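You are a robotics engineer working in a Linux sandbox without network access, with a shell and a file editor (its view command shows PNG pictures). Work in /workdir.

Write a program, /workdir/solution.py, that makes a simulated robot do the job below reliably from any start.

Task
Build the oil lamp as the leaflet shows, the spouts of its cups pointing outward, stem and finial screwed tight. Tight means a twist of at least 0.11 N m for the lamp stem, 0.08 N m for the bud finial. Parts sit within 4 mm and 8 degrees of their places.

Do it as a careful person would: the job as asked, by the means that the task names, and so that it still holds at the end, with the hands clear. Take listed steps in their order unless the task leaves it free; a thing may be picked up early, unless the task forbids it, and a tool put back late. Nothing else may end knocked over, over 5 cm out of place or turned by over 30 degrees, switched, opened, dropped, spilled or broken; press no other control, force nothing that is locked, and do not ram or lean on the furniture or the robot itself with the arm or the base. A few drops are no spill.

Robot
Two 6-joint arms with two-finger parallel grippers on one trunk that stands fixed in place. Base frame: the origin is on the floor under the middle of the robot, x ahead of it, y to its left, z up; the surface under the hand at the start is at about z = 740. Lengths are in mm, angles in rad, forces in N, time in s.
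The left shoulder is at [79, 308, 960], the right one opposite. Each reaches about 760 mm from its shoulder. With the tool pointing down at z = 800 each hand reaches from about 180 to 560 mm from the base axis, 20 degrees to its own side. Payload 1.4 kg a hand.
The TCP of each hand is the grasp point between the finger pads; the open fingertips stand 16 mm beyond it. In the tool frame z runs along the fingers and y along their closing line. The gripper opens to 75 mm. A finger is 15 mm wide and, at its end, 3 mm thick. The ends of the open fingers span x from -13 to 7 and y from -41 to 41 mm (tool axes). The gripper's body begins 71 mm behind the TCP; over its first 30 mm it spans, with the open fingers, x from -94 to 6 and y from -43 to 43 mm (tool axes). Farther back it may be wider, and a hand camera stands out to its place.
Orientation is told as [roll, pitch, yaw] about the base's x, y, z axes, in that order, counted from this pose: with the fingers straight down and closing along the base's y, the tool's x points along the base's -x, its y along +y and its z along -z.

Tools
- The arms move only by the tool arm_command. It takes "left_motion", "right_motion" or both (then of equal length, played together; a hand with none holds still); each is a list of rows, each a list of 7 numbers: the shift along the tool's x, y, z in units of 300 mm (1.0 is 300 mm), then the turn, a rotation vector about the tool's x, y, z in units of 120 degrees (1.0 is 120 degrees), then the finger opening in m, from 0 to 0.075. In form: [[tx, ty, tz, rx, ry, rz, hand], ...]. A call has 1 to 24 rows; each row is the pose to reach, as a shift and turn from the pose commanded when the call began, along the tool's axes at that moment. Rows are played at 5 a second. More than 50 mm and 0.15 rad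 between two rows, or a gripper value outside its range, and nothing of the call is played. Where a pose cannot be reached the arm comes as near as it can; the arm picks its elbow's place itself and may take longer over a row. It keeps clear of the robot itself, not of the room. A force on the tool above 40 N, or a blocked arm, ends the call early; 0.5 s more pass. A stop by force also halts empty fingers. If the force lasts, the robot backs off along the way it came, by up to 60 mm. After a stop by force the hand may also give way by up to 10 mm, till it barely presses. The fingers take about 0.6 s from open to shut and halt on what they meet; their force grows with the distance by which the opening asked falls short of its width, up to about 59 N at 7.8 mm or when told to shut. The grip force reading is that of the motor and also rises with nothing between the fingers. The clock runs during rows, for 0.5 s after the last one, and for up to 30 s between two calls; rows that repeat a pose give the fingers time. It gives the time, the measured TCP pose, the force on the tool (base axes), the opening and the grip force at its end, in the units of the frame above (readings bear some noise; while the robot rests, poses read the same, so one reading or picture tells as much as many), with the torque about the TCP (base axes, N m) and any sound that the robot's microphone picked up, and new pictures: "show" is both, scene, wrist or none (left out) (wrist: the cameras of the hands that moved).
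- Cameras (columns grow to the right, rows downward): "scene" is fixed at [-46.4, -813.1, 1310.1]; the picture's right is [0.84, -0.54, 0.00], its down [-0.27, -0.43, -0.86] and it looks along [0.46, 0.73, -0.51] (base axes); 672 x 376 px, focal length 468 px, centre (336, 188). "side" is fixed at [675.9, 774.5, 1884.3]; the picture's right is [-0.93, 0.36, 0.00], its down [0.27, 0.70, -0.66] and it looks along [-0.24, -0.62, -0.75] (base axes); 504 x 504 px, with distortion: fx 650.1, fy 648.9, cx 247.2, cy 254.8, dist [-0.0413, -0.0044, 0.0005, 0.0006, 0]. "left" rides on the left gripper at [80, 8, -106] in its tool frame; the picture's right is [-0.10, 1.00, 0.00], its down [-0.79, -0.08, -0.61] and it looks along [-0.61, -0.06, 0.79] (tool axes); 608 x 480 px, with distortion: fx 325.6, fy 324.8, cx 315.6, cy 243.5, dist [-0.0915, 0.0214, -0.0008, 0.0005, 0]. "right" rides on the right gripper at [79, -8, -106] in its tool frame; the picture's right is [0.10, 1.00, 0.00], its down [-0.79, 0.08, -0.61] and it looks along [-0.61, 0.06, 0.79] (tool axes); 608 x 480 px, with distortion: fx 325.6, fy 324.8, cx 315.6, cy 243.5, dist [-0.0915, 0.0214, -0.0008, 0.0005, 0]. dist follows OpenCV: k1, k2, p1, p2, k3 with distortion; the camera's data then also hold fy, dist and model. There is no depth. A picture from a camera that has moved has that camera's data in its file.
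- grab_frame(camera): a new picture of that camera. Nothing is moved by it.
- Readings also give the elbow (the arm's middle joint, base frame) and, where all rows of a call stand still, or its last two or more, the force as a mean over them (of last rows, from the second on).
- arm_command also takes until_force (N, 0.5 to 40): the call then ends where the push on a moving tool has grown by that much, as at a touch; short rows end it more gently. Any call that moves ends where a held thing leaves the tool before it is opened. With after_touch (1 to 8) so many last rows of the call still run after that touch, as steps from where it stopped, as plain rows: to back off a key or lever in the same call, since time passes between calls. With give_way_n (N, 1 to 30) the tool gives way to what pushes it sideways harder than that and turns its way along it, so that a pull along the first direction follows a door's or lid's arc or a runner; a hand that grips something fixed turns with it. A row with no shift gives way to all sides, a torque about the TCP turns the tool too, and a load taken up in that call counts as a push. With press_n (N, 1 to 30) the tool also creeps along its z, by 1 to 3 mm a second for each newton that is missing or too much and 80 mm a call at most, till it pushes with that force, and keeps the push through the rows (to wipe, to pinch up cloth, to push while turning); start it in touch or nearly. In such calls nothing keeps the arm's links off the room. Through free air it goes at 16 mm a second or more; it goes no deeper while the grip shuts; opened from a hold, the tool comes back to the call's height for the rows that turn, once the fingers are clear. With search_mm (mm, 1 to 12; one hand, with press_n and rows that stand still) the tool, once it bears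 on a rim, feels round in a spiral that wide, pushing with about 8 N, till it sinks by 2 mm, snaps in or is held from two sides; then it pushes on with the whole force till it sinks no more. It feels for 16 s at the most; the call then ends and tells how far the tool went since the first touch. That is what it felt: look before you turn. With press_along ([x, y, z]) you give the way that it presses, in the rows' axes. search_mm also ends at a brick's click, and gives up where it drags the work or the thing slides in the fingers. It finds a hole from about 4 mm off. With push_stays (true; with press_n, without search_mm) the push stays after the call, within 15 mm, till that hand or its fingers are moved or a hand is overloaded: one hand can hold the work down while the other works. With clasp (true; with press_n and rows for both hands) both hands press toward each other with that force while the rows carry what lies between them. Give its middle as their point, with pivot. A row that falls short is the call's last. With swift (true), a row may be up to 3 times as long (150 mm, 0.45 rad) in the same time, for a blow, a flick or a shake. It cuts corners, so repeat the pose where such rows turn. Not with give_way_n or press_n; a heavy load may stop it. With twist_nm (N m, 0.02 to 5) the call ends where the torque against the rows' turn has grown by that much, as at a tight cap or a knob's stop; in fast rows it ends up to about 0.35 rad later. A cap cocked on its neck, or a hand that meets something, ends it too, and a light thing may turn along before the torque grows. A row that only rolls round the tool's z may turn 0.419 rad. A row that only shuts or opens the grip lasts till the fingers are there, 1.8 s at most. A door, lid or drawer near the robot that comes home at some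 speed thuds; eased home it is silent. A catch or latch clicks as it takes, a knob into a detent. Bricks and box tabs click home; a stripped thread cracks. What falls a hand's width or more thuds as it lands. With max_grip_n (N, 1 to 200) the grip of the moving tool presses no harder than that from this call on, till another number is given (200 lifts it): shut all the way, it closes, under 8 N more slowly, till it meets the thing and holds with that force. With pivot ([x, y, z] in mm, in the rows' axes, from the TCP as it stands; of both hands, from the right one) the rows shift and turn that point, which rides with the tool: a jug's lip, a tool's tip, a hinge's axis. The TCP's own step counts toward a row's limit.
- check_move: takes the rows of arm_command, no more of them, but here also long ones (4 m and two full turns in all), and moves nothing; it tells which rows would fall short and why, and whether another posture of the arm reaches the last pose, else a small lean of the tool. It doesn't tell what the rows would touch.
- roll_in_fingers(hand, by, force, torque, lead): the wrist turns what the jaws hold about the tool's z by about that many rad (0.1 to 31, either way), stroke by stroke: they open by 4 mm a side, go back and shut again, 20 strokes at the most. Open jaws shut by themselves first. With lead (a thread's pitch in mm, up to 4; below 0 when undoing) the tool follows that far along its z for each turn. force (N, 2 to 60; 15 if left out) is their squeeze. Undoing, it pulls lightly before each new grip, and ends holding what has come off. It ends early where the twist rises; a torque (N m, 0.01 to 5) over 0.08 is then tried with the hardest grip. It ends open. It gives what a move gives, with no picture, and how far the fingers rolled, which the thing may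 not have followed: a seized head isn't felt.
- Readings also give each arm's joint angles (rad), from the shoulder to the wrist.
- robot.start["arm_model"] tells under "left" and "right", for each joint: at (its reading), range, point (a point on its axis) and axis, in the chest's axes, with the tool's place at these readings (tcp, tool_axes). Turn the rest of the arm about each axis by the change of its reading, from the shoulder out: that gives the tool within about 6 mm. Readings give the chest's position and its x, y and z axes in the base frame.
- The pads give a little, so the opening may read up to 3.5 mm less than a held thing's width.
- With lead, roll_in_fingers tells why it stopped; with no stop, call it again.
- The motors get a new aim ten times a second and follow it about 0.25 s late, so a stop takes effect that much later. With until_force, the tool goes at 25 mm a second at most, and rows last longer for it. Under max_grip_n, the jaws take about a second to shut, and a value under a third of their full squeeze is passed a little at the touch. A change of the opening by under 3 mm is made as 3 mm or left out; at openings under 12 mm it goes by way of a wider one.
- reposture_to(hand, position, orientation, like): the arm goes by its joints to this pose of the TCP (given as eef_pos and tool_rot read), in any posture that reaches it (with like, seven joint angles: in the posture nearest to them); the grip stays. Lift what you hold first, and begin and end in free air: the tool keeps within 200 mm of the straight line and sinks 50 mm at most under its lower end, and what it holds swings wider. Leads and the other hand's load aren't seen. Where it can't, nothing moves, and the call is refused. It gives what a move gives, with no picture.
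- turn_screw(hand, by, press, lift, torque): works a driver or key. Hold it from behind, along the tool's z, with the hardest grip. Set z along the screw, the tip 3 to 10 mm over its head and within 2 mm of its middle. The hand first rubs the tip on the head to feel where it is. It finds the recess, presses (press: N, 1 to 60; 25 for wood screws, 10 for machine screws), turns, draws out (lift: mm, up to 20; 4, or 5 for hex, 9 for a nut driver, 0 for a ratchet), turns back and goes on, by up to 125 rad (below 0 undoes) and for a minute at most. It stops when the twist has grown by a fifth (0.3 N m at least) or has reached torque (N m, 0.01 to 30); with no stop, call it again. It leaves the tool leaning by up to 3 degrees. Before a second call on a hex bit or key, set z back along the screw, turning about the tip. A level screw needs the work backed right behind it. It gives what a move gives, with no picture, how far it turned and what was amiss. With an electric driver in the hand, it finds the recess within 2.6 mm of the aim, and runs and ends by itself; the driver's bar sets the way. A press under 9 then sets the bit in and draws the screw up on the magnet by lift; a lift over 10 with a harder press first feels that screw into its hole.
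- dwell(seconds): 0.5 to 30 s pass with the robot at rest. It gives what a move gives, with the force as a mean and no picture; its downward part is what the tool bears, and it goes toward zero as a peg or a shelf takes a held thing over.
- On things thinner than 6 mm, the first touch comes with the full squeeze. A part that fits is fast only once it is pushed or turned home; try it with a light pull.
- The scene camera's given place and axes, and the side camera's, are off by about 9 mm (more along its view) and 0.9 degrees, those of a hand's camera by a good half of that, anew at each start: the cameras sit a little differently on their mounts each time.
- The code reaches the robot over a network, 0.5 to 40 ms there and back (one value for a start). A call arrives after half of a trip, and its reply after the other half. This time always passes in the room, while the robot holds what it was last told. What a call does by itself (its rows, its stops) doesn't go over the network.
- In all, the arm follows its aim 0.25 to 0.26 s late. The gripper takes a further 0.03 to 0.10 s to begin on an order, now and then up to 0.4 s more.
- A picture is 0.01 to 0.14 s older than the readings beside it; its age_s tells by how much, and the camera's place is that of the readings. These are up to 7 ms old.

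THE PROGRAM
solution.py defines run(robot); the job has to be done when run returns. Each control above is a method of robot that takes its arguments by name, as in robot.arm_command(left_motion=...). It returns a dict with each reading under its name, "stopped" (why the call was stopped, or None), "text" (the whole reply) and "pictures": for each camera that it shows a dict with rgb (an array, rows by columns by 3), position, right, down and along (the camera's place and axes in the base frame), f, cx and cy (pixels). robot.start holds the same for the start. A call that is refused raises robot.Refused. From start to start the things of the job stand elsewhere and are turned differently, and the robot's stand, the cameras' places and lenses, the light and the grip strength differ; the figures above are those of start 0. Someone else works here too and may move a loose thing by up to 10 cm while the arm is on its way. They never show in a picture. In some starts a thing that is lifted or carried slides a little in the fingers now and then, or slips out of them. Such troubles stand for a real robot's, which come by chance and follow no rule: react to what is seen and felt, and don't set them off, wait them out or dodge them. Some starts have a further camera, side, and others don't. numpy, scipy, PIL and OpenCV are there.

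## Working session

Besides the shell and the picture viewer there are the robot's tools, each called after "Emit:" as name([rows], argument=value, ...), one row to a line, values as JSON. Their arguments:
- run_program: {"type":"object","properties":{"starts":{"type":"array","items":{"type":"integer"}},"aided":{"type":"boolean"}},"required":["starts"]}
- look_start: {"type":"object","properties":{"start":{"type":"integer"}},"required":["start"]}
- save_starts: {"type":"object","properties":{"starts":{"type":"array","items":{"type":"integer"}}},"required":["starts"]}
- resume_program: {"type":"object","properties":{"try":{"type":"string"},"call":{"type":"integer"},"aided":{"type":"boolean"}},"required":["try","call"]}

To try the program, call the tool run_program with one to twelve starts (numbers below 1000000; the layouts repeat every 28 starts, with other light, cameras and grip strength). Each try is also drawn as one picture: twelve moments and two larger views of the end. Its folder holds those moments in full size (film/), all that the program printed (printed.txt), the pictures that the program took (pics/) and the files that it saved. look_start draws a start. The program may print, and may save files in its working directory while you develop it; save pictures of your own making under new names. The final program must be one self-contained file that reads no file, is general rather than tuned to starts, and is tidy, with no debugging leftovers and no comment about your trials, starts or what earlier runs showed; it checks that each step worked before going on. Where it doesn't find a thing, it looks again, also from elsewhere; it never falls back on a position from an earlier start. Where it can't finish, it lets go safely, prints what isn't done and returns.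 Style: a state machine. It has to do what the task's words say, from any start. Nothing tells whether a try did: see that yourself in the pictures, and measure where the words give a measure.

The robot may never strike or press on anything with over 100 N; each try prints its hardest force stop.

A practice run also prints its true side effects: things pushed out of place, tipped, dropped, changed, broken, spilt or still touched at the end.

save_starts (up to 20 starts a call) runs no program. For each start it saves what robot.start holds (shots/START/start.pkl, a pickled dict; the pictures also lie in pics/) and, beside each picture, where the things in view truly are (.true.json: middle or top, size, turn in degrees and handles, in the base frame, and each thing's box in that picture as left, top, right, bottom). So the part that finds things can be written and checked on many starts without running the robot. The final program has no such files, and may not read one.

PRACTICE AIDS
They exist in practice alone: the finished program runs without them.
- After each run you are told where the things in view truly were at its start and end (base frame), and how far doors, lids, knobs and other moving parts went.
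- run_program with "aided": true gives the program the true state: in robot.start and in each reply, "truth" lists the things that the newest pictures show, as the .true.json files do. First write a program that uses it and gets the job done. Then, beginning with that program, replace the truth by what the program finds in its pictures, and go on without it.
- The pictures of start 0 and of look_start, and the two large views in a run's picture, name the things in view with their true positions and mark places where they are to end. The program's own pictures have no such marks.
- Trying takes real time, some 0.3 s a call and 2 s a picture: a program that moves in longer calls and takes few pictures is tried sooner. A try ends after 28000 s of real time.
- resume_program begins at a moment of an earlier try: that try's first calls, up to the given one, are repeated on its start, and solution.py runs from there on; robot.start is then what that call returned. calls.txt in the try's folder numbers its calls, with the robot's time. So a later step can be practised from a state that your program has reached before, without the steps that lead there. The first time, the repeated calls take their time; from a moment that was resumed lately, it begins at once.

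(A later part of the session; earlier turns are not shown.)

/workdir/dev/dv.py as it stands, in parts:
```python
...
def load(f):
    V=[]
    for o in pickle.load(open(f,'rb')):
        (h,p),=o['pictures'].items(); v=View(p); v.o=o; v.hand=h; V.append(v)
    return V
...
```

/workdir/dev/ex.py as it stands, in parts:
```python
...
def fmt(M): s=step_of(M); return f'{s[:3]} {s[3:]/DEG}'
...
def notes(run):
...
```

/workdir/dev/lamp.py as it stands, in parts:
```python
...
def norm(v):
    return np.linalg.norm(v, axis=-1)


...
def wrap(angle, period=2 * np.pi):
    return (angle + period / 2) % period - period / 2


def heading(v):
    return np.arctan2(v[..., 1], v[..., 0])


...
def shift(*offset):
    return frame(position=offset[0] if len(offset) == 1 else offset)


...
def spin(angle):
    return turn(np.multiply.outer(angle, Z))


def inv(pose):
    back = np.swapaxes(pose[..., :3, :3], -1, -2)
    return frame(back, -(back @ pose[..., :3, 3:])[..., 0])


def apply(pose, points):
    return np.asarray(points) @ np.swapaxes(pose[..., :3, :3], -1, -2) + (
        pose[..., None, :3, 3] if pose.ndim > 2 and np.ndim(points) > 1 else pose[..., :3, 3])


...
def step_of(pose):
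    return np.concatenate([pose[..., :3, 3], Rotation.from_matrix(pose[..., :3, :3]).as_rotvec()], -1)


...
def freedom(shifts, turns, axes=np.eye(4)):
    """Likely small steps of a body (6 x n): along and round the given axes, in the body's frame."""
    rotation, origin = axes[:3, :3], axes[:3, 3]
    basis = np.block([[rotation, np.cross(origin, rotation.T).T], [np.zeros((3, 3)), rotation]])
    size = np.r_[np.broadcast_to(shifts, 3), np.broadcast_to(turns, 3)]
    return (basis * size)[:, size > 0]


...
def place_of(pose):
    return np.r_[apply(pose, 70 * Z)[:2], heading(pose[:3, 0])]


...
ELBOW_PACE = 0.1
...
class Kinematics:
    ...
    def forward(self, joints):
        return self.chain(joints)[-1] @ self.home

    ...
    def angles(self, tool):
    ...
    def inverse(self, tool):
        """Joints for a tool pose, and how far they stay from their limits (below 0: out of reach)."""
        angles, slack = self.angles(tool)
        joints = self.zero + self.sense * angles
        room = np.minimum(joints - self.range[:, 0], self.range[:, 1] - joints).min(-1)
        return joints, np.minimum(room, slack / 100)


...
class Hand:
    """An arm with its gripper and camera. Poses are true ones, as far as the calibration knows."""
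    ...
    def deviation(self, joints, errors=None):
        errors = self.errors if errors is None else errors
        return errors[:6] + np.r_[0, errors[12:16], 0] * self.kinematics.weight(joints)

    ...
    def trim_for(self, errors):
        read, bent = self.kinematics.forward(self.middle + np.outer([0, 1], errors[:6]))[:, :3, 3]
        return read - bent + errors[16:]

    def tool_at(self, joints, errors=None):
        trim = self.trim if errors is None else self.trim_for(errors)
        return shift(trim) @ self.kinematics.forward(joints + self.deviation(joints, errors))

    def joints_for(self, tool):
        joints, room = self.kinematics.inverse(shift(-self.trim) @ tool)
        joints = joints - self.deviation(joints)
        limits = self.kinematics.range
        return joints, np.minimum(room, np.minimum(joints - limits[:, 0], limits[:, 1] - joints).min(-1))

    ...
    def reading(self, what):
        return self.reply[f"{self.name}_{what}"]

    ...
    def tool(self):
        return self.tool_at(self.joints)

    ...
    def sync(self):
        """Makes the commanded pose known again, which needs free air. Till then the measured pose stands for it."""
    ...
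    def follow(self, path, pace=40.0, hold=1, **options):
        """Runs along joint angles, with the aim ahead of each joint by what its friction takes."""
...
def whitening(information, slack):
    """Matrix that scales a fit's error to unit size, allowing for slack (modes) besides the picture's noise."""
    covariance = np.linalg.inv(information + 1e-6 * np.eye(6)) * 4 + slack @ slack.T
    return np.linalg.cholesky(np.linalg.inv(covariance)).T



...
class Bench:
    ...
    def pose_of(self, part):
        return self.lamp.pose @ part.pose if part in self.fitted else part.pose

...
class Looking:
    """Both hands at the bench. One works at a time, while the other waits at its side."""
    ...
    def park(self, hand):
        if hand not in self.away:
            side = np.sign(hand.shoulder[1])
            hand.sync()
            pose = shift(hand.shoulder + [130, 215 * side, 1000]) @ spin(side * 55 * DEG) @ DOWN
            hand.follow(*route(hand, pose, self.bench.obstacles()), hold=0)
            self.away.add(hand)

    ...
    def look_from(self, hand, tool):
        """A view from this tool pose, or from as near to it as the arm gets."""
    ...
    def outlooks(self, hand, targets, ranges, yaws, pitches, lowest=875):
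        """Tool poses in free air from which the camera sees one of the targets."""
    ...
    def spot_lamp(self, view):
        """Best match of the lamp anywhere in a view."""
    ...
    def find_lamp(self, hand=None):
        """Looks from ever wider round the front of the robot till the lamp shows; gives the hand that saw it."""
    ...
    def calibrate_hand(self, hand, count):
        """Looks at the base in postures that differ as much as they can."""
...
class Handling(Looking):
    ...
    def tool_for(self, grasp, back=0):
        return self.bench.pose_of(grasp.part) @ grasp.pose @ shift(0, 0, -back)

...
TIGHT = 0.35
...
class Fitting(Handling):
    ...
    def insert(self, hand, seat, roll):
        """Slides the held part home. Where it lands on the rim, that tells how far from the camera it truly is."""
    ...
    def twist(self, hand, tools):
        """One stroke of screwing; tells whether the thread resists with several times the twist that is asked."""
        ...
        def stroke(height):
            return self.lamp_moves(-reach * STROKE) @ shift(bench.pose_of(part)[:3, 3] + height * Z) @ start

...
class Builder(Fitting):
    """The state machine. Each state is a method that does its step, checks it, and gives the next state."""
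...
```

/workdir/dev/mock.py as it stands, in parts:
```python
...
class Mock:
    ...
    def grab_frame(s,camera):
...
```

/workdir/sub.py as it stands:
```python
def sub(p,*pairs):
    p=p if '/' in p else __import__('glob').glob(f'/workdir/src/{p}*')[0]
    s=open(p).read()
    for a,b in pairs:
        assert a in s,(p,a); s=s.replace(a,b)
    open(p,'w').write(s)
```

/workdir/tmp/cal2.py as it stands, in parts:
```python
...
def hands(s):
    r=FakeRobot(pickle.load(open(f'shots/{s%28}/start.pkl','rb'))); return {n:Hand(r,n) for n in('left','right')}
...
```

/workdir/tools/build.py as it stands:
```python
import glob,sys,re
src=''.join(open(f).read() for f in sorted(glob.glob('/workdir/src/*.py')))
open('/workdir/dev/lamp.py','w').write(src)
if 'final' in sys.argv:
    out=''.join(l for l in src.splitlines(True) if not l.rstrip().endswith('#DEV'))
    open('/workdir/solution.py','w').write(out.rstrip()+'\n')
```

```bash
cd /workdir; cat > solution.py <<'E'
import sys,traceback; sys.path.insert(0,'/workdir/dev')
from ex import *
def run(robot):
    sys.stdout=open('out.txt','w',buffering=1)
    w=Looking(robot); h=w.hands[1]; w.park(w.hands[0])
    for Q0 in (np.array([0.8,0.06,1.97,0.36,1.62,0.06]), h.joints_for(shift(400,-250,930)@DOWN)[0]):
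        print('Q0',Q0)
        h.sync(); h.follow(Q0[None])
        for j,d in ((3,.6),(3,-.6),(4,.5),(4,-.5),(5,1),(5,-1),(0,-.5),(2,.3)):
            h.sync(); h.follow((Q0+d*np.eye(6)[j])[None]); time.sleep(2)
            h.follow(Q0[None],hold=1)
            F=[]
            for t in (.15,.15,.3,.5,2):
                time.sleep(t); p=robot.grab_frame(camera='right')['pictures']['right']; F.append((cv2.cvtColor(p['rgb'],cv2.COLOR_RGB2GRAY)[:185].astype(np.float32),np.array(p['along'])))
            win=cv2.createHanningWindow(F[0][0].shape[::-1],cv2.CV_32F)
            print(j,d,*[f"({s[0]:.1f},{s[1]:.1f}|{norm(a-F[-1][1])*325:.1f})" for im,a in F[:-1] for s in [cv2.phaseCorrelate(im.copy(),F[-1][0].copy(),win)[0]]])
E
```

```text
(no output)
```

Emit:
run_program(starts=[250], aided=true)

```text
start 250: the program ran to its end; ended at 153 s after 117 calls; force stops 0; side effects: none; picture: runs/051_start250/film.png
truly, at the start (base frame, mm): lamp arm middle [554.0, 334.0, 780.0], turned 0.0 degrees; oil cup middle [704.0, -191.0, 756.0], turned -89.0 degrees; lamp arm middle [554.0, 292.0, 780.0], turned 0.0 degrees; oil cup middle [374.0, 42.0, 762.0], turned 146.0 degrees; lamp arm middle [554.0, 250.0, 780.0], turned 0.0 degrees; oil cup middle [635.0, -97.0, 762.0], turned 18.0 degrees; lamp arm middle [554.0, 208.0, 780.0], turned 0.0 degrees; oil cup middle [416.0, -388.0, 753.0], turned 22.0 degrees; lamp arm middle [554.0, 166.0, 780.0], turned 0.0 degrees; oil cup middle [686.0, -354.0, 758.0], turned -149.0 degrees; locking collar middle [468.0, 181.0, 757.0], turned 87.0 degrees; top dish middle [509.0, -155.0, 761.0], turned 34.0 degrees; lamp stem middle [379.0, 172.0, 760.0], turned 54.0 degrees; bud finial middle [497.0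, -253.0, 760.0], turned 168.0 degrees; oil lamp base middle [525.0, 0.0, 805.0], turned -90.0 degrees; red felt board middle [515.0, 0.0, 762.0], turned -90.0 degrees
truly, at the end (base frame, mm): lamp arm middle [554.0, 334.0, 780.0], turned 0.0 degrees; oil cup middle [704.0, -191.0, 756.0], turned -89.0 degrees; lamp arm middle [554.0, 292.0, 780.0], turned 0.0 degrees; oil cup middle [374.0, 42.0, 762.0], turned 146.0 degrees; lamp arm middle [554.0, 250.0, 780.0], turned 0.0 degrees; oil cup middle [635.0, -97.0, 762.0], turned 18.0 degrees; lamp arm middle [554.0, 208.0, 780.0], turned 0.0 degrees; oil cup middle [416.0, -388.0, 753.0], turned 22.0 degrees; lamp arm middle [554.0, 166.0, 780.0], turned 0.0 degrees; oil cup middle [686.0, -354.0, 758.0], turned -149.0 degrees; locking collar middle [468.0, 181.0, 757.0], turned 87.0 degrees; top dish middle [509.0, -155.0, 761.0], turned 34.0 degrees; lamp stem middle [379.0, 172.0, 760.0], turned 54.0 degrees; bud finial middle [497.0, -253.0, 760.0], turned 168.0 degrees; oil lamp base middle [525.0, 0.0, 805.0], turned -90.0 degrees; red felt board middle [515.0, 0.0, 762.0], turned -90.0 degrees
truly, parts that move: brown mailer right front ear turns from 90 (shut) to 0 (open) degrees: -0 at the start, -0 to -0 on the way, -0 at the end
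```

```bash
cd /workdir; cp tmp/devsol.py solution.py; cat runs/051_start250/out.txt; tail -5 runs/051_start250/printed.txt
```

```text
Q0 [0.8  0.06 1.97 0.36 1.62 0.06]
3 0.6 (0.5,-0.7|0.2) (0.4,-0.3|0.1) (0.4,-0.3|0.1) (0.4,-0.2|0.1)
3 -0.6 (0.2,2.5|1.3) (0.3,1.6|0.6) (0.4,0.5|0.2) (0.5,0.3|0.2)
4 0.5 (-0.8,0.3|0.4) (-0.0,0.4|0.2) (0.0,0.3|0.2) (0.2,0.3|0.2)
4 -0.5 (1.6,-0.5|0.3) (0.6,-0.6|0.2) (0.6,-0.5|0.2) (0.5,-0.4|0.1)
5 1 (1.0,0.2|0.1) (0.8,0.2|0.1) (0.7,0.2|0.1) (0.7,0.1|0.1)
5 -1 (0.4,-0.1|0.6) (0.7,-0.0|0.3) (0.7,0.0|0.1) (0.7,0.0|0.1)
0 -0.5 (0.4,0.4|0.2) (0.4,0.3|0.2) (0.4,0.3|0.1) (0.4,0.2|0.1)
2 0.3 (0.1,-1.1|0.5) (0.1,-1.0|0.4) (0.2,-0.9|0.4) (0.3,-0.7|0.3)
Q0 [0.13 0.46 1.46 1.22 1.57 0.13]
3 0.6 (0.6,0.2|0.2) (0.6,0.2|0.2) (0.6,0.2|0.2) (0.6,0.1|0.1)
3 -0.6 (0.4,0.3|0.2) (0.5,0.3|0.1) (0.5,0.2|0.1) (0.4,0.2|0.1)
4 0.5 (-1.0,0.4|0.4) (0.1,0.1|0.2) (0.2,0.1|0.1) (0.2,0.1|0.1)
4 -0.5 (1.2,-0.5|0.2) (0.4,-0.3|0.1) (0.3,-0.3|0.1) (0.4,-0.2|0.1)
5 1 (0.2,-0.8|0.7) (0.3,-0.2|0.3) (0.4,0.4|0.1) (0.4,0.3|0.1)
5 -1 (0.4,0.6|0.3) (0.4,0.2|0.0) (0.4,0.1|0.0) (0.5,0.1|0.0)
0 -0.5 (0.6,0.1|0.1) (0.6,0.1|0.0) (0.6,0.1|0.0) (0.6,0.1|0.0)
2 0.3 (0.9,-0.5|0.4) (0.9,-0.3|0.4) (0.8,-0.3|0.4) (0.7,-0.5|0.3)
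```

```bash
cd /workdir; cat > tmp/settle2.py <<'E'
import sys,glob,json; sys.path.insert(0,'/workdir/dev')
from ex import *
np.set_printoptions(precision=2,suppress=True,linewidth=200)
class R: start=pickle.load(open('/workdir/shots/27/start.pkl','rb'))
H={n:Hand(R,n) for n in('left','right')}
for run,keys in (('049_start222','r15 r21 r86'),('050_start230','l75'),('050_start239','l754'),('050_start243','l56'),('050_start250','l65 l70 r984')):
    L=[]
    with open(f'/workdir/runs/{run}/moves.pkl','rb') as f:
        while True:
            try: L.append(pickle.load(f))
            except EOFError: break
    for key in keys.split():
        side='left' if key[0]=='l' else 'right'; h=H[side]
        p=np.array(json.load(open(f'/workdir/runs/{run}/pics/{int(key[1:]):03d}_{side}.json'))['position'])
        d,m=min(((norm((h.kinematics.forward(m[3])@h.given_mount)[:3,3]-p),m) for m in L if m[0]==side),key=lambda x:x[0])
        print(run,key,round(d),'rows',len(m[2]),'hold',m[4],m[1][-2],'->',m[1][-1],'step/row',(m[2][-1]-m[2][-2]))
E
python tmp/settle2.py
```

```text
049_start222 r15 2 rows 10 hold 1 [ 0.68  0.57  1.42  0.63  1.62 -0.95] -> [ 0.66  1.02  0.54  1.25  1.6  -0.61] step/row [-0.    0.05 -0.1   0.07 -0.    0.04]
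049_start222 r21 1 rows 16 hold 1 [0.55 0.12 2.09 0.2  1.57 1.7 ] -> [0.54 0.94 0.67 1.19 1.58 1.02] step/row [-0.    0.06 -0.1   0.07  0.   -0.05]
049_start222 r86 1 rows 17 hold 1 [ 0.22  0.39  1.49  0.73  1.61 -0.38] -> [0.86 1.12 0.49 0.99 1.58 1.21] step/row [ 0.05  0.06 -0.08  0.02 -0.    0.13]
050_start230 l75 1 rows 14 hold 1 [-0.34  0.49  1.57  0.86  1.53  0.33] -> [0.42 1.16 0.5  0.97 1.53 1.13] step/row [ 0.06  0.05 -0.08  0.01 -0.    0.06]
050_start239 l754 1 rows 6 hold 1 [0.99 0.93 0.8  1.22 1.53 1.18] -> [0.77 1.14 0.48 1.05 1.54 0.43] step/row [-0.04  0.04 -0.07 -0.03  0.   -0.15]
050_start243 l56 2 rows 6 hold 1 [1.13 0.68 0.93 0.83 1.58 1.19] -> [1.08 1.03 0.48 0.91 1.55 1.15] step/row [-0.01  0.08 -0.09  0.02 -0.01 -0.01]
050_start250 l65 2 rows 27 hold 1 [0.42 0.86 0.62 1.19 1.53 1.13] -> [0.43 1.16 0.45 1.06 1.53 1.14] step/row [ 0.01  0.08 -0.05 -0.04  0.    0.  ]
050_start250 l70 2 rows 9 hold 1 [0.43 1.17 0.44 1.05 1.53 1.14] -> [-0.05  0.76  1.18  0.73  1.53  0.36] step/row [-0.06 -0.06  0.09 -0.04 -0.   -0.1 ]
050_start250 r984 0 rows 19 hold 1 [-0.04  1.16  0.57  1.2   1.56  1.53] -> [0.8  0.07 1.98 0.35 1.62 0.06] step/row [ 0.05 -0.06  0.08 -0.05  0.   -0.08]
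```

```bash
cd /workdir; cat > solution.py <<'E'
import sys,traceback; sys.path.insert(0,'/workdir/dev')
from ex import *
def run(robot):
    sys.stdout=open('out.txt','w',buffering=1)
    w=Looking(robot); h=w.hands[1]; w.park(w.hands[0])
    Q0=np.array([0.22,0.39,1.49,0.73,1.61,0])
    def series(tag):
        F=[]; t0=0
        for t in (.15,.35,.5,.5,1,3):
            time.sleep(t); p=robot.grab_frame(camera='right')['pictures']['right']; F.append((cv2.cvtColor(p['rgb'],cv2.COLOR_RGB2GRAY)[:185].astype(np.float32),np.array(p['along'])))
        win=cv2.createHanningWindow(F[0][0].shape[::-1],cv2.CV_32F)
        print(tag,h.tool[:3,3].round(),*[f"({s[0]:.1f},{s[1]:.1f}|{norm(a-F[-1][1])*325:.1f})" for im,a in F[:-1] for s in [cv2.phaseCorrelate(im.copy(),F[-1][0].copy(),win)[0]]])
    h.sync(); h.follow(Q0[None])
    for e in (.9,.75,.65,.55,.45):
        h.sync(); h.follow(np.array([[0.2,1.0-(e-.45)*.55,e,1.0,1.58,0]])); series(f'out {e}')
        h.sync(); h.follow(Q0[None]); series('  back')
E
```

```text
(no output)
```

Emit:
run_program(starts=[250], aided=true)

```text
start 250: the program ran to its end; ended at 90 s after 74 calls; force stops 0; side effects: none; picture: runs/052_start250/film.png
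truly, at the start (base frame, mm): lamp arm middle [554.0, 334.0, 780.0], turned 0.0 degrees; oil cup middle [704.0, -191.0, 756.0], turned -89.0 degrees; lamp arm middle [554.0, 292.0, 780.0], turned 0.0 degrees; oil cup middle [374.0, 42.0, 762.0], turned 146.0 degrees; lamp arm middle [554.0, 250.0, 780.0], turned 0.0 degrees; oil cup middle [635.0, -97.0, 762.0], turned 18.0 degrees; lamp arm middle [554.0, 208.0, 780.0], turned 0.0 degrees; oil cup middle [416.0, -388.0, 753.0], turned 22.0 degrees; lamp arm middle [554.0, 166.0, 780.0], turned 0.0 degrees; oil cup middle [686.0, -354.0, 758.0], turned -149.0 degrees; locking collar middle [468.0, 181.0, 757.0], turned 87.0 degrees; top dish middle [509.0, -155.0, 761.0], turned 34.0 degrees; lamp stem middle [379.0, 172.0, 760.0], turned 54.0 degrees; bud finial middle [497.0, -253.0, 760.0], turned 168.0 degrees; oil lamp base middle [525.0, 0.0, 805.0], turned -90.0 degrees; red felt board middle [515.0, 0.0, 762.0], turned -90.0 degrees
truly, at the end (base frame, mm): lamp arm middle [554.0, 334.0, 780.0], turned 0.0 degrees; oil cup middle [704.0, -191.0, 756.0], turned -89.0 degrees; lamp arm middle [554.0, 292.0, 780.0], turned 0.0 degrees; oil cup middle [374.0, 42.0, 762.0], turned 146.0 degrees; lamp arm middle [554.0, 250.0, 780.0], turned 0.0 degrees; oil cup middle [635.0, -97.0, 762.0], turned 18.0 degrees; lamp arm middle [554.0, 208.0, 780.0], turned 0.0 degrees; oil cup middle [416.0, -388.0, 753.0], turned 22.0 degrees; lamp arm middle [554.0, 166.0, 780.0], turned 0.0 degrees; oil cup middle [686.0, -354.0, 758.0], turned -149.0 degrees; locking collar middle [468.0, 181.0, 757.0], turned 87.0 degrees; top dish middle [509.0, -155.0, 761.0], turned 34.0 degrees; lamp stem middle [379.0, 172.0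, 760.0], turned 54.0 degrees; bud finial middle [497.0, -253.0, 760.0], turned 168.0 degrees; oil lamp base middle [525.0, 0.0, 805.0], turned -90.0 degrees; red felt board middle [515.0, 0.0, 762.0], turned -90.0 degrees
truly, parts that move: brown mailer right front ear turns from 90 (shut) to 0 (open) degrees: -0 at the start, -0 to -0 on the way, -0 at the end
```

```bash
cd /workdir; cp tmp/devsol.py solution.py; cat runs/052_start250/out.txt; tail -3 runs/052_start250/printed.txt
```

```text
out 0.9 [ 576. -197.  965.] (0.6,2.5|0.9) (1.1,-0.3|0.3) (1.0,-0.2|0.3) (0.9,-0.2|0.3) (0.9,-0.2|0.2)
  back [ 506. -206.  956.] (-0.1,-0.5|0.3) (-0.1,0.3|0.2) (0.0,0.3|0.2) (-0.2,0.4|0.2) (0.0,0.2|0.1)
out 0.75 [ 600. -193.  966.] (2.6,-10.5|2.4) (1.2,-0.3|0.2) (1.1,-0.3|0.3) (1.0,-0.3|0.2) (1.0,-0.2|0.1)
  back [ 505. -207.  956.] (0.7,-2.0|0.8) (0.1,0.1|0.2) (0.1,0.2|0.2) (-0.0,0.2|0.2) (0.1,0.1|0.1)
out 0.65 [ 618. -189.  973.] (7.8,-48.3|3.0) (4.8,-26.1|2.7) (1.0,-0.2|0.3) (0.9,-0.2|0.3) (0.9,-0.2|0.2)
  back [ 507. -206.  958.] (-6.4,33.2|1.9) (-1.0,6.0|0.2) (0.0,0.1|0.2) (0.0,0.0|0.2) (0.1,0.1|0.1)
out 0.55 [ 634. -186.  986.] (11.5,-66.7|2.0) (10.4,-53.9|2.6) (3.6,-20.1|2.6) (1.1,-0.1|0.2) (0.9,-0.1|0.2)
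  back [ 508. -208.  959.] (-26.9,-40.0|1.9) (-7.7,42.5|2.3) (-0.5,2.6|0.2) (-0.1,0.3|0.2) (0.0,0.1|0.1)
out 0.45 [ 649. -184.  991.] (-0.1,-2.4|44.5) (3.5,-32.6|41.5) (4.0,-24.4|36.4) (1.0,-0.4|28.6) (1.0,0.2|0.1)
  back [ 507. -208.  963.] (72.8,17.6|1.4) (-38.0,8.0|1.9) (-31.6,-27.6|2.1) (-10.0,50.4|2.3) (-0.0,0.4|0.2)
```

```bash
cd /workdir; cat > tmp/hid.py <<'E'
import sys,glob,json; sys.path.insert(0,'/workdir/dev')
from ex import *
np.set_printoptions(precision=3,suppress=True,linewidth=200)
class R: start=pickle.load(open('/workdir/shots/27/start.pkl','rb'))
h=Hand(R,'right'); h.errors[:6]=np.array([0,.82,-.6,6.76,-1.13,-1.29])*DEG; h.errors[12:16]=np.array([0.04,-0.1,0.13,0.03])*DEG; h.trim=h.trim_for(h.errors); print(h.trim,h.kinematics.links, h.kinematics.range)
def hid(q): t,room=h.kinematics.inverse(h.tool_at(q)); return t-q-h.deviation(q),room
Q0=np.array([0.22,0.39,1.49,0.73,1.61,0]); print(hid(Q0))
for e in (.9,.75,.65,.55,.45): print(e,hid(np.array([0.2,1.0-(e-.45)*.55,e,1.0,1.58,0])))
print(hid(np.array([-0.04,1.16,0.57,1.2,1.56,1.53])))
E
python tmp/hid.py
```

```text
[25.518 -2.288 -4.675] [263.962 252.244  73.951] [[-2.583  3.019]
 [-1.536  2.059]
 [ 0.035  3.054]
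 [-1.536  1.536]
 [ 0.035  3.107]
 [-2.059  2.059]]
(array([-0.018,  0.102, -0.13 ,  0.029, -0.007, -0.017]), np.float64(0.6570794073701265))
0.9 (array([-0.015,  0.19 , -0.326,  0.137, -0.005, -0.014]), np.float64(0.06294372366033485))
0.75 (array([-0.014,  0.268, -0.489,  0.221, -0.006, -0.013]), np.float64(-0.046123844383701))
0.65 (array([-0.014,  0.219, -0.389,  0.17 , -0.006, -0.012]), np.float64(-0.10319975620776972))
0.55 (array([-0.014,  0.17 , -0.289,  0.119, -0.007, -0.012]), np.float64(-0.14760801998121223))
0.45 (array([-0.013,  0.12 , -0.189,  0.069, -0.007, -0.011]), np.float64(-0.17924818499863363))
(array([-0.002,  0.171, -0.31 ,  0.139, -0.   , -0.002]), np.float64(-0.17768645424382953))
```

```bash
cd /workdir; cat > solution.py <<'E'
import sys,traceback; sys.path.insert(0,'/workdir/dev')
from ex import *
def run(robot):
    sys.stdout=open('out.txt','w',buffering=1)
    w=Builder(robot); first=w.find_lamp(); w.places=[place_of(w.bench.lamp.pose)]
    old=Hand.look
    def look(h): time.sleep(3.5); return old(h)
    Hand.look=look
    S=[]; rng=np.random.default_rng(0)
    for h in sorted(w.hands,key=lambda h:h is not first):
        w.calibrate_hand(h,7)
        tools=w.outlooks(h,apply(w.bench.lamp.pose,45*Z),(200,220,240,265,290,320,350,430),np.arange(-100,101,10),(-24,-18,-12,-6,0,6,12,18,24,36),935)
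        J=h.joints_for(tools)[0]
        for e in (2.2,1.9,1.6,1.4,1.2,1.1,1.0,.95,.9,.85,.8,.75,.7,.66,.62,.58,.55,.6,.7,.8,.9,1.3):
            near=np.flatnonzero(abs(J[:,2]-e)<.04)
            if not len(near): continue
            k=rng.choice(near)
            try: v=w.look_from(h,tools[k])
            except Interrupted as t: print(t); continue
            f=max(fit(v,BASE,w.bench.lamp.pose,freedom(6,.03,shift(0,0,50)),searches=3),w.spot_lamp(v),key=lambda f:f.score)
            if f.pose is None: continue
            tw=heading((inv(w.bench.lamp.pose)@f.pose)[:3,0]); un=spin(wrap(tw,SLOTS[1])-tw); pose=f.pose@un; ax=np.kron(np.eye(2),un[:3,:3])
            print(h.name,v.joints,round(f.score,2),fmt(inv(w.bench.lamp.pose)@pose))
            if f.score>.45: S.append((h.name,0,v.joints,inv(v.pose)@pose,whitening(ax.T@f.information@ax,freedom(.5,.15*DEG,inv(pose)@v.tool))))
    pickle.dump(dict(start={k:v for k,v in robot.start.items()},S=S,S0=[(s[0].name,*s[1:]) for s in w.sightings],F=[(s[0].name,*s[1:]) for s in w.fingers],places=w.places,errors=[h.errors for h in w.hands]),open('cal.pkl','wb'))
E
```

```text
(no output)
```

Emit:
run_program(starts=[250,230,225], aided=true)

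```text
start 250: the program ran to its end; ended at 399 s after 163 calls; force stops 0; side effects: none; picture: runs/053_start250/film.png
truly, at the start (base frame, mm): lamp arm middle [554.0, 334.0, 780.0], turned 0.0 degrees; oil cup middle [704.0, -191.0, 756.0], turned -89.0 degrees; lamp arm middle [554.0, 292.0, 780.0], turned 0.0 degrees; oil cup middle [374.0, 42.0, 762.0], turned 146.0 degrees; lamp arm middle [554.0, 250.0, 780.0], turned 0.0 degrees; oil cup middle [635.0, -97.0, 762.0], turned 18.0 degrees; lamp arm middle [554.0, 208.0, 780.0], turned 0.0 degrees; oil cup middle [416.0, -388.0, 753.0], turned 22.0 degrees; lamp arm middle [554.0, 166.0, 780.0], turned 0.0 degrees; oil cup middle [686.0, -354.0, 758.0], turned -149.0 degrees; locking collar middle [468.0, 181.0, 757.0], turned 87.0 degrees; top dish middle [509.0, -155.0, 761.0], turned 34.0 degrees; lamp stem middle [379.0, 172.0, 760.0], turned 54.0 degrees; bud finial middle [497.0, -253.0, 760.0], turned 168.0 degrees; oil lamp base middle [525.0, 0.0, 805.0], turned -90.0 degrees; red felt board middle [515.0, 0.0, 762.0], turned -90.0 degrees
truly, at the end (base frame, mm): lamp arm middle [554.0, 334.0, 780.0], turned 0.0 degrees; oil cup middle [704.0, -191.0, 756.0], turned -89.0 degrees; lamp arm middle [554.0, 292.0, 780.0], turned 0.0 degrees; oil cup middle [374.0, 42.0, 762.0], turned 146.0 degrees; lamp arm middle [554.0, 250.0, 780.0], turned 0.0 degrees; oil cup middle [635.0, -97.0, 762.0], turned 18.0 degrees; lamp arm middle [554.0, 208.0, 780.0], turned 0.0 degrees; oil cup middle [416.0, -388.0, 753.0], turned 22.0 degrees; lamp arm middle [554.0, 166.0, 780.0], turned 0.0 degrees; oil cup middle [686.0, -354.0, 758.0], turned -149.0 degrees; locking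 collar middle [468.0, 181.0, 757.0], turned 87.0 degrees; top dish middle [509.0, -155.0, 761.0], turned 34.0 degrees; lamp stem middle [379.0, 172.0, 760.0], turned 54.0 degrees; bud finial middle [497.0, -253.0, 760.0], turned 168.0 degrees; oil lamp base middle [525.0, 0.0, 805.0], turned -90.0 degrees; red felt board middle [515.0, 0.0, 762.0], turned -90.0 degrees
truly, parts that move: brown mailer right front ear turns from 90 (shut) to 0 (open) degrees: -0 at the start, -0 to -0 on the way, -0 at the end

start 230: the program ran to its end; ended at 391 s after 151 calls; force stops 0; side effects: none; picture: runs/053_start230/film.png
truly, at the start (base frame, mm): lamp arm middle [554.0, 434.0, 780.0], turned 0.0 degrees; oil cup middle [489.0, -187.0, 762.0], turned 12.0 degrees; lamp arm middle [554.0, 392.0, 780.0], turned 0.0 degrees; oil cup middle [364.0, -151.0, 762.0], turned -19.0 degrees; lamp arm middle [554.0, 350.0, 780.0], turned 0.0 degrees; oil cup middle [606.0, -42.0, 762.0], turned -67.0 degrees; lamp arm middle [554.0, 308.0, 780.0], turned 0.0 degrees; oil cup middle [408.0, 105.0, 762.0], turned 175.0 degrees; lamp arm middle [554.0, 266.0, 780.0], turned 0.0 degrees; oil cup middle [653.0, 66.0, 762.0], turned 76.0 degrees; locking collar middle [465.0, 351.0, 757.0], turned 95.0 degrees; top dish middle [616.0, -155.0, 761.0], turned -126.0 degrees; lamp stem middle [387.0, 407.0, 761.0], turned 176.0 degrees; bud finial middle [390.0, 28.0, 760.0], turned -53.0 degrees; red pill case middle [430.0, 725.0, 749.0], turned 90.0 degrees
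truly, at the end (base frame, mm): lamp arm middle [554.0, 434.0, 780.0], turned 0.0 degrees; oil cup middle [489.0, -187.0, 762.0], turned 12.0 degrees; lamp arm middle [554.0, 392.0, 780.0], turned 0.0 degrees; oil cup middle [364.0, -151.0, 762.0], turned -19.0 degrees; lamp arm middle [554.0, 350.0, 780.0], turned 0.0 degrees; oil cup middle [606.0, -42.0, 762.0], turned -67.0 degrees; lamp arm middle [554.0, 308.0, 780.0], turned 0.0 degrees; oil cup middle [408.0, 105.0, 762.0], turned 175.0 degrees; lamp arm middle [554.0, 266.0, 780.0], turned 0.0 degrees; oil cup middle [653.0, 66.0, 762.0], turned 76.0 degrees; locking collar middle [465.0, 351.0, 757.0], turned 95.0 degrees; top dish middle [616.0, -155.0, 761.0], turned -126.0 degrees; lamp stem middle [387.0, 407.0, 761.0], turned 176.0 degrees; bud finial middle [390.0, 28.0, 760.0], turned -53.0 degrees; oil lamp base middle [525.0, 100.0, 805.0], turned -90.0 degrees; red felt board middle [515.0, 100.0, 762.0], turned -90.0 degrees

start 225: the program ran to its end; ended at 357 s after 145 calls; force stops 0; side effects: none; picture: runs/053_start225/film.png
truly, at the start (base frame, mm): lamp arm middle [504.0, 384.0, 780.0], turned 0.0 degrees; oil cup middle [590.0, -65.0, 762.0], turned 84.0 degrees; lamp arm middle [504.0, 342.0, 780.0], turned 0.0 degrees; oil cup middle [435.0, -62.0, 762.0], turned -88.0 degrees; lamp arm middle [504.0, 300.0, 780.0], turned 0.0 degrees; oil cup middle [449.0, -242.0, 762.0], turned -124.0 degrees; lamp arm middle [504.0, 258.0, 780.0], turned 0.0 degrees; oil cup middle [379.0, -140.0, 762.0], turned 116.0 degrees; lamp arm middle [504.0, 216.0, 780.0], turned 0.0 degrees; oil cup middle [387.0, -345.0, 753.0], turned -177.0 degrees; locking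 collar middle [589.0, 149.0, 757.0], turned -25.0 degrees; top dish middle [607.0, -264.0, 761.0], turned 177.0 degrees; lamp stem middle [706.0, 324.0, 752.0], turned 33.0 degrees; bud finial middle [364.0, 85.0, 760.0], turned 111.0 degrees; oil lamp base middle [475.0, 50.0, 805.0], turned -90.0 degrees; red pill case middle [380.0, 675.0, 749.0], turned 90.0 degrees
truly, at the end (base frame, mm): lamp arm middle [504.0, 384.0, 780.0], turned 0.0 degrees; oil cup middle [590.0, -65.0, 762.0], turned 84.0 degrees; lamp arm middle [504.0, 342.0, 780.0], turned 0.0 degrees; oil cup middle [435.0, -62.0, 762.0], turned -88.0 degrees; lamp arm middle [504.0, 300.0, 780.0], turned 0.0 degrees; oil cup middle [449.0, -242.0, 762.0], turned -124.0 degrees; lamp arm middle [504.0, 258.0, 780.0], turned 0.0 degrees; oil cup middle [379.0, -140.0, 762.0], turned 116.0 degrees; lamp arm middle [504.0, 216.0, 780.0], turned 0.0 degrees; oil cup middle [387.0, -345.0, 753.0], turned -177.0 degrees; locking collar middle [589.0, 149.0, 757.0], turned -25.0 degrees; top dish middle [607.0, -264.0, 761.0], turned 177.0 degrees; lamp stem middle [706.0, 324.0, 752.0], turned 33.0 degrees; bud finial middle [364.0, 85.0, 760.0], turned 111.0 degrees; oil lamp base middle [475.0, 50.0, 805.0], turned -90.0 degrees; red felt board middle [465.0, 50.0, 762.0], turned -90.0 degrees
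```

```bash
cd /workdir; cp tmp/devsol.py solution.py; grep -E "^(left|right)|errors" runs/053_start250/out.txt | cut -c1-170; tail -3 runs/053_start250/printed.txt
```

```text
6s errors right [-0.0, 0.57, -0.25, 6.52, -1.02, -0.83] [0.4 3.92 1.08][-0.12 -0.01 0.09] [ 0.02 -0.05  0.12  0.02] [-0.    0.    0.16] [528.24   1.82   0.4 ]
right [ 0.51 -0.15  1.89  0.65  1.55 -1.78] 0.74 [ 0.34 -3.92  1.37] [ 0.14 -0.06 -0.75]
right [0.6  0.31 1.58 0.71 1.6  1.79] 0.71 [-3.15  1.3  -0.84] [-0.04  0.13  0.04]
right [ 0.52  0.14  1.43  1.03  1.57 -0.9 ] 0.74 [-0.77 -4.01  0.26] [ 0.13  0.01 -0.38]
right [0.59 0.51 1.21 0.99 1.59 0.73] 0.7 [-2.85  0.01 -0.82] [-0.02 -0.07  0.16]
right [ 0.59  0.5   1.12  1.08  1.6  -1.19] 0.69 [-1.85 -0.99  0.74] [ 0.13 -0.02  0.3 ]
right [0.7  0.42 0.96 1.33 1.63 1.53] 0.7 [-3.06 -0.88  1.57] [-0.01 -0.04 -0.06]
right [0.57 0.72 0.95 1.15 1.59 1.76] 0.61 [-1.67 -0.52 -0.26] [-0.05  0.24 -0.09]
right [0.58 0.73 0.9  1.17 1.59 1.59] 0.64 [-3.67  2.47 -0.42] [0.02 0.28 0.33]
right [0.57 0.77 0.83 1.2  1.59 1.24] 0.67 [-2.21 -0.25 -0.65] [0.08 0.29 0.01]
right [0.6  0.77 0.75 1.29 1.59 1.08] 0.67 [-1.93  1.19  2.05] [ 0.06 -0.01  0.19]
right [0.59 0.76 0.76 1.29 1.59 1.08] 0.68 [-2.03  0.61  1.31] [0.05 0.08 0.16]
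right [0.6  0.74 0.69 1.38 1.59 0.39] 0.7 [-2.2   0.65  2.09] [0.06 0.01 0.26]
right [ 0.6   0.82  0.63  1.34  1.59 -0.31] 0.72 [-0.67  1.55  0.76] [0.19 0.1  0.32]
right [ 0.6   0.83  0.64  1.35  1.6  -0.48] 0.72 [-0.68  1.47  1.24] [0.21 0.1  0.28]
right [ 0.61  0.83  0.64  1.36  1.6  -0.82] 0.69 [0.15 0.69 3.  ] [0.28 0.01 0.05]
right [0.61 0.74 0.7  1.39 1.6  1.1 ] 0.69 [-2.2   1.1   2.42] [0.09 0.03 0.16]
right [0.59 0.74 0.8  1.28 1.59 1.43] 0.67 [-1.   -0.95  1.28] [ 0.13  0.12 -0.38]
right [0.71 0.45 0.92 1.35 1.63 1.71] 0.72 [-3.1  -0.81  1.02] [ 0.04  0.04 -0.02]
right [0.72 0.21 1.32 1.08 1.65 1.9 ] 0.69 [-2.09 -0.61  1.56] [ 0.01 -0.01 -0.21]
21s errors left [-0.28, 0.26, 0.26, 2.26, 1.56, 2.87] [3.42 3.69 5.02][-0.21 -0.31 -0.3 ] [ 0.02 -0.02  0.17 -0.01] [0.12 1.11 0.69] [529.03   0.09   0.19]
left [ 0.72 -0.16  1.93  0.7   1.63  1.81] 0.7 [-0.03 -1.6   1.98] [-0.13 -0.18  0.  ]
left [ 0.56  0.33  1.44  0.9   1.54 -1.63] 0.7 [0.41 1.66 0.12] [-0.25  0.12  0.1 ]
left [0.58 0.48 1.18 1.12 1.54 0.48] 0.7 [-1.61 -1.33 -0.69] [-0.16 -0.09 -0.09]
left [ 0.56  0.51  1.11  1.15  1.54 -0.93] 0.72 [-0.15  1.69 -0.34] [-0.36  0.11  0.14]
left [ 0.56  0.56  1.03  1.19  1.54 -1.8 ] 0.67 [-0.91 -0.65  0.2 ] [-0.24  0.26 -0.27]
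left [0.67 0.42 0.98 1.38 1.57 1.26] 0.69 [-1.05 -1.59  1.12] [-0.14 -0.03 -0.09]
left [0.67 0.46 0.91 1.41 1.57 1.44] 0.69 [-1.98 -1.68 -0.08] [-0.09  0.08 -0.28]
left [ 0.49  0.5   0.84  1.44  1.52 -1.35] 0.72 [-0.09  2.67 -0.09] [-0.12  0.15  0.17]
left [ 0.61  0.83  0.75  1.29  1.54 -1.76] 0.66 [-0.23 -1.13  0.81] [-0.24  0.29 -0.24]
left [0.55 0.83 0.77 1.29 1.54 1.33] 0.66 [-0.36 -0.26  0.81] [-0.16  0.08  0.01]
left [0.58 0.81 0.67 1.39 1.54 1.34] 0.68 [-1.74 -2.02  1.47] [-0.09  0.07 -0.17]
left [0.58 0.81 0.68 1.4  1.54 1.52] 0.68 [-1.73 -1.83  1.08] [ 0.03  0.05 -0.12]
left [0.56 0.92 0.56 1.37 1.54 0.47] 0.66 [0.62 0.58 0.16] [-0.15 -0.   -0.14]
left [ 0.6   0.92  0.57  1.39  1.54 -0.72] 0.69 [-0.66 -1.29  0.78] [-0.3   0.   -0.24]
left [ 0.57  0.88  0.57  1.44  1.54 -0.4 ] 0.7 [1.24 1.5  1.54] [-0.31 -0.09  0.12]
left [ 0.6   0.91  0.59  1.38  1.55 -0.9 ] 0.69 [-0.73 -1.31  0.14] [-0.27  0.11 -0.2 ]
left [0.57 0.81 0.69 1.4  1.55 1.17] 0.68 [0.15 0.57 1.33] [-0.13 -0.01  0.12]
left [ 0.61  0.82  0.78  1.29  1.55 -1.76] 0.67 [-0.93 -1.5   0.62] [-0.27  0.34 -0.36]
left [ 0.63  0.82  0.89  1.19  1.55 -1.75] 0.65 [-0.41 -1.78  2.03] [-0.4   0.21 -0.17]
left [ 0.47  0.21  1.32  1.13  1.51 -1.36] 0.73 [0.7  2.26 0.12] [-0.2   0.02  0.31]
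```

```bash
cd /workdir; python - <<'E'
from sub import sub
sub('40',
('''        """Runs along joint angles, with the aim ahead of each joint by what its friction takes."""
        path = np.r_[[self.joints], path]''','''        """Runs along joint angles, with the aim ahead of each joint by what its friction takes."""
        path = np.r_[[self.joints], path]'''),
('''            between = np.linspace(aims[-1], goal, 9)
            poses = self.kinematics.forward(between)
            steps = step_of(inv(poses[:-1]) @ poses[1:])
            count = max(8 * norm(steps[:, :3]).max() / pace, 8 * norm(steps[:, 3:]).max() / 0.14,
                        abs(goal - aims[-1])[2] / ELBOW_PACE)
            aims += list(np.linspace(aims[-1], goal, int(count) + 2)[1:])
''','''            aims += list(self.paced(aims[-1], goal, pace))
'''),
('''    def follow(self, path,''','''    def paced(self, start, goal, pace):
        """Joint angles for the rows of one leg. The straighter the elbow, the slower it goes, or the hand would trail."""
        shares = np.linspace(0, 1, 17)
        poses = self.kinematics.forward(start + np.outer(shares, goal - start))
        steps, slack = step_of(inv(poses[:-1]) @ poses[1:]), self.kinematics.angles(poses)[1]
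        elbow = abs(goal - start)[2] / len(steps) / np.clip(np.minimum(slack[:-1], slack[1:]) / 320, *ELBOW_PACES)
        rows = np.r_[0, np.cumsum(elbow.clip(max(norm(steps[:, :3]).max() / pace, norm(steps[:, 3:]).max() / 0.14, 1e-6)))]
        return start + np.outer(np.interp(np.linspace(0, rows[-1], int(rows[-1]) + 2)[1:], rows, shares), goal - start)

    def follow(self, path,'''),
('ELBOW_PACE = 0.1','ELBOW_PACES = 0.008, 0.1'))
sub('70',
('TIGHT = 0.35','FIRM, TIGHT = 0.26, 0.35'),
('''        """One stroke of screwing; tells whether the thread resists with several times the twist that is asked."""''',
 '''        """One stroke of screwing; gives the twist at its end."""'''),
('''        return hand.reading("moment")[2] > TIGHT''','''        return hand.reading("moment")[2]'''),
('''        """Turns a seated part clockwise, stroke by stroke, till it resists or the whole lamp turns along."""''',
 '''        """Turns a seated part clockwise, stroke by stroke, till it resists hard, or firmly again and again, or the lamp turns."""'''),
('''        start = shift(-bench.pose_of(part)[:3, 3]) @ self.tool_for(grasp)
''','''        start, twists = shift(-bench.pose_of(part)[:3, 3]) @ self.tool_for(grasp), []
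'''),
('''            before, resists = bench.lamp.pose, self.twist(hand, stroke(-2))
''','''            twists.append(self.twist(hand, stroke(-2)))
            before, resists = bench.lamp.pose, twists[-1] > TIGHT or sum(twist > FIRM for twist in twists) > 2
'''))
E
python tools/build.py; cp runs/052_start250/solution.py solution.py; sed -i 's/(.9,.75,.65,.55,.45)/(.75,.65,.55,.48)/' solution.py
```

```text
(no output)
```

Emit:
run_program(starts=[250], aided=true)

```text
start 250: the program ran to its end; ended at 85 s after 62 calls; force stops 0; side effects: none; picture: runs/054_start250/film.png
truly, at the start (base frame, mm): lamp arm middle [554.0, 334.0, 780.0], turned 0.0 degrees; oil cup middle [704.0, -191.0, 756.0], turned -89.0 degrees; lamp arm middle [554.0, 292.0, 780.0], turned 0.0 degrees; oil cup middle [374.0, 42.0, 762.0], turned 146.0 degrees; lamp arm middle [554.0, 250.0, 780.0], turned 0.0 degrees; oil cup middle [635.0, -97.0, 762.0], turned 18.0 degrees; lamp arm middle [554.0, 208.0, 780.0], turned 0.0 degrees; oil cup middle [416.0, -388.0, 753.0], turned 22.0 degrees; lamp arm middle [554.0, 166.0, 780.0], turned 0.0 degrees; oil cup middle [686.0, -354.0, 758.0], turned -149.0 degrees; locking collar middle [468.0, 181.0, 757.0], turned 87.0 degrees; top dish middle [509.0, -155.0, 761.0], turned 34.0 degrees; lamp stem middle [379.0, 172.0, 760.0], turned 54.0 degrees; bud finial middle [497.0, -253.0, 760.0], turned 168.0 degrees; oil lamp base middle [525.0, 0.0, 805.0], turned -90.0 degrees; red felt board middle [515.0, 0.0, 762.0], turned -90.0 degrees
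truly, at the end (base frame, mm): lamp arm middle [554.0, 334.0, 780.0], turned 0.0 degrees; oil cup middle [704.0, -191.0, 756.0], turned -89.0 degrees; lamp arm middle [554.0, 292.0, 780.0], turned 0.0 degrees; oil cup middle [374.0, 42.0, 762.0], turned 146.0 degrees; lamp arm middle [554.0, 250.0, 780.0], turned 0.0 degrees; oil cup middle [635.0, -97.0, 762.0], turned 18.0 degrees; lamp arm middle [554.0, 208.0, 780.0], turned 0.0 degrees; oil cup middle [416.0, -388.0, 753.0], turned 22.0 degrees; lamp arm middle [554.0, 166.0, 780.0], turned 0.0 degrees; oil cup middle [686.0, -354.0, 758.0], turned -149.0 degrees; locking collar middle [468.0, 181.0, 757.0], turned 87.0 degrees; top dish middle [509.0, -155.0, 761.0], turned 34.0 degrees; lamp stem middle [379.0, 172.0, 760.0], turned 54.0 degrees; bud finial middle [497.0, -253.0, 760.0], turned 168.0 degrees; oil lamp base middle [525.0, 0.0, 805.0], turned -90.0 degrees; red felt board middle [515.0, 0.0, 762.0], turned -90.0 degrees
truly, parts that move: brown mailer right front ear turns from 90 (shut) to 0 (open) degrees: -0 at the start, -0 to -0 on the way, -0 at the end
```

```bash
cd /workdir; cp tmp/devsol.py solution.py; cat runs/054_start250/out.txt; tail -3 runs/054_start250/printed.txt
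```

```text
out 0.75 [ 601. -192.  969.] (0.9,0.5|0.9) (1.2,-0.2|0.3) (1.1,-0.2|0.3) (1.0,-0.2|0.3) (1.0,-0.1|0.2)
  back [ 508. -207.  956.] (0.2,-0.7|0.3) (0.0,0.1|0.3) (0.0,0.3|0.2) (-0.0,0.1|0.2) (0.2,-0.0|0.2)
out 0.65 [ 617. -189.  972.] (2.7,-9.1|1.3) (1.2,-0.2|0.3) (1.1,-0.2|0.2) (1.0,-0.2|0.2) (1.0,-0.1|0.2)
  back [ 505. -207.  956.] (0.3,-1.1|0.4) (-0.1,0.4|0.2) (-0.0,0.5|0.1) (0.1,0.3|0.1) (0.0,0.3|0.1)
out 0.55 [ 631. -185.  978.] (1.7,8.6|9.5) (-0.5,23.9|11.7) (0.9,3.7|0.2) (1.1,0.2|0.2) (0.9,0.2|0.2)
  back [ 506. -207.  956.] (0.1,-0.3|0.2) (0.0,0.3|0.1) (-0.0,0.2|0.1) (-0.0,0.2|0.1) (0.1,0.2|0.1)
out 0.48 [ 627. -187.  944.] (2.4,3.4|9.0) (2.3,3.4|9.0) (2.2,3.3|9.0) (2.1,3.3|9.0) (1.9,3.2|8.9)
  back [ 490. -209.  941.] (-0.0,0.4|0.3) (0.0,0.3|0.3) (-0.0,0.3|0.3) (0.1,0.3|0.3) (0.2,0.2|0.2)
```

```bash
cd /workdir; cat > tmp/j3.py <<'E'
import sys,glob,pickle,collections,numpy as np
C=collections.defaultdict(list)
for d in sorted(glob.glob('/workdir/runs/049*')+glob.glob('/workdir/runs/050*')):
    with open(d+'/notes.pkl','rb') as f:
        while True:
            try: n=pickle.load(f)
            except EOFError: break
            C[n['tag']].append((n['joints'][2],d[-3:]))
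for t,v in C.items():
    a=np.array([x[0] for x in v]); print(t,len(a),[int((a<e).sum()) for e in(.85,.75,.65,.55)],dict(collections.Counter(x[1] for x in v if x[0]<.7)))
E
python tmp/j3.py
```

```text
lamp? 17 [0, 0, 0, 0] {}
base 224 [30, 22, 13, 5] {'215': 5, '222': 3, '227': 1, '230': 1, '234': 1, '243': 5, '250': 2}
rack 188 [62, 61, 47, 3] {'215': 52, '230': 2, '250': 5}
retilt 410 [45, 26, 16, 7] {'196': 2, '208': 1, '215': 10, '222': 3, '223': 1, '225': 1, '230': 2, '239': 2, '250': 1}
part 204 [55, 39, 20, 9] {'208': 2, '215': 10, '217': 2, '222': 4, '223': 2, '225': 2, '230': 3, '239': 2, '250': 3}
explored 182 [44, 31, 16, 5] {'208': 1, '215': 11, '217': 1, '222': 2, '223': 1, '225': 1, '230': 2, '239': 1, '250': 3}
examine 404 [19, 6, 0, 0] {'196': 1, '222': 1, '250': 1}
anew 118 [8, 2, 0, 0] {'196': 1}
refind 289 [19, 7, 1, 0] {'196': 1, '217': 2}
held 571 [54, 29, 13, 2] {'196': 1, '201': 2, '208': 2, '215': 2, '217': 4, '225': 1, '227': 2, '232': 1, '234': 1, '243': 1, '250': 1}
lamp 922 [30, 10, 5, 0] {'201': 1, '216': 3, '217': 1, '227': 1, '239': 1, '250': 1}
sight 1094 [31, 9, 0, 0] {}
fitted 1161 [11, 0, 0, 0] {}
gone 3 [1, 1, 1, 1] {'230': 1}
```

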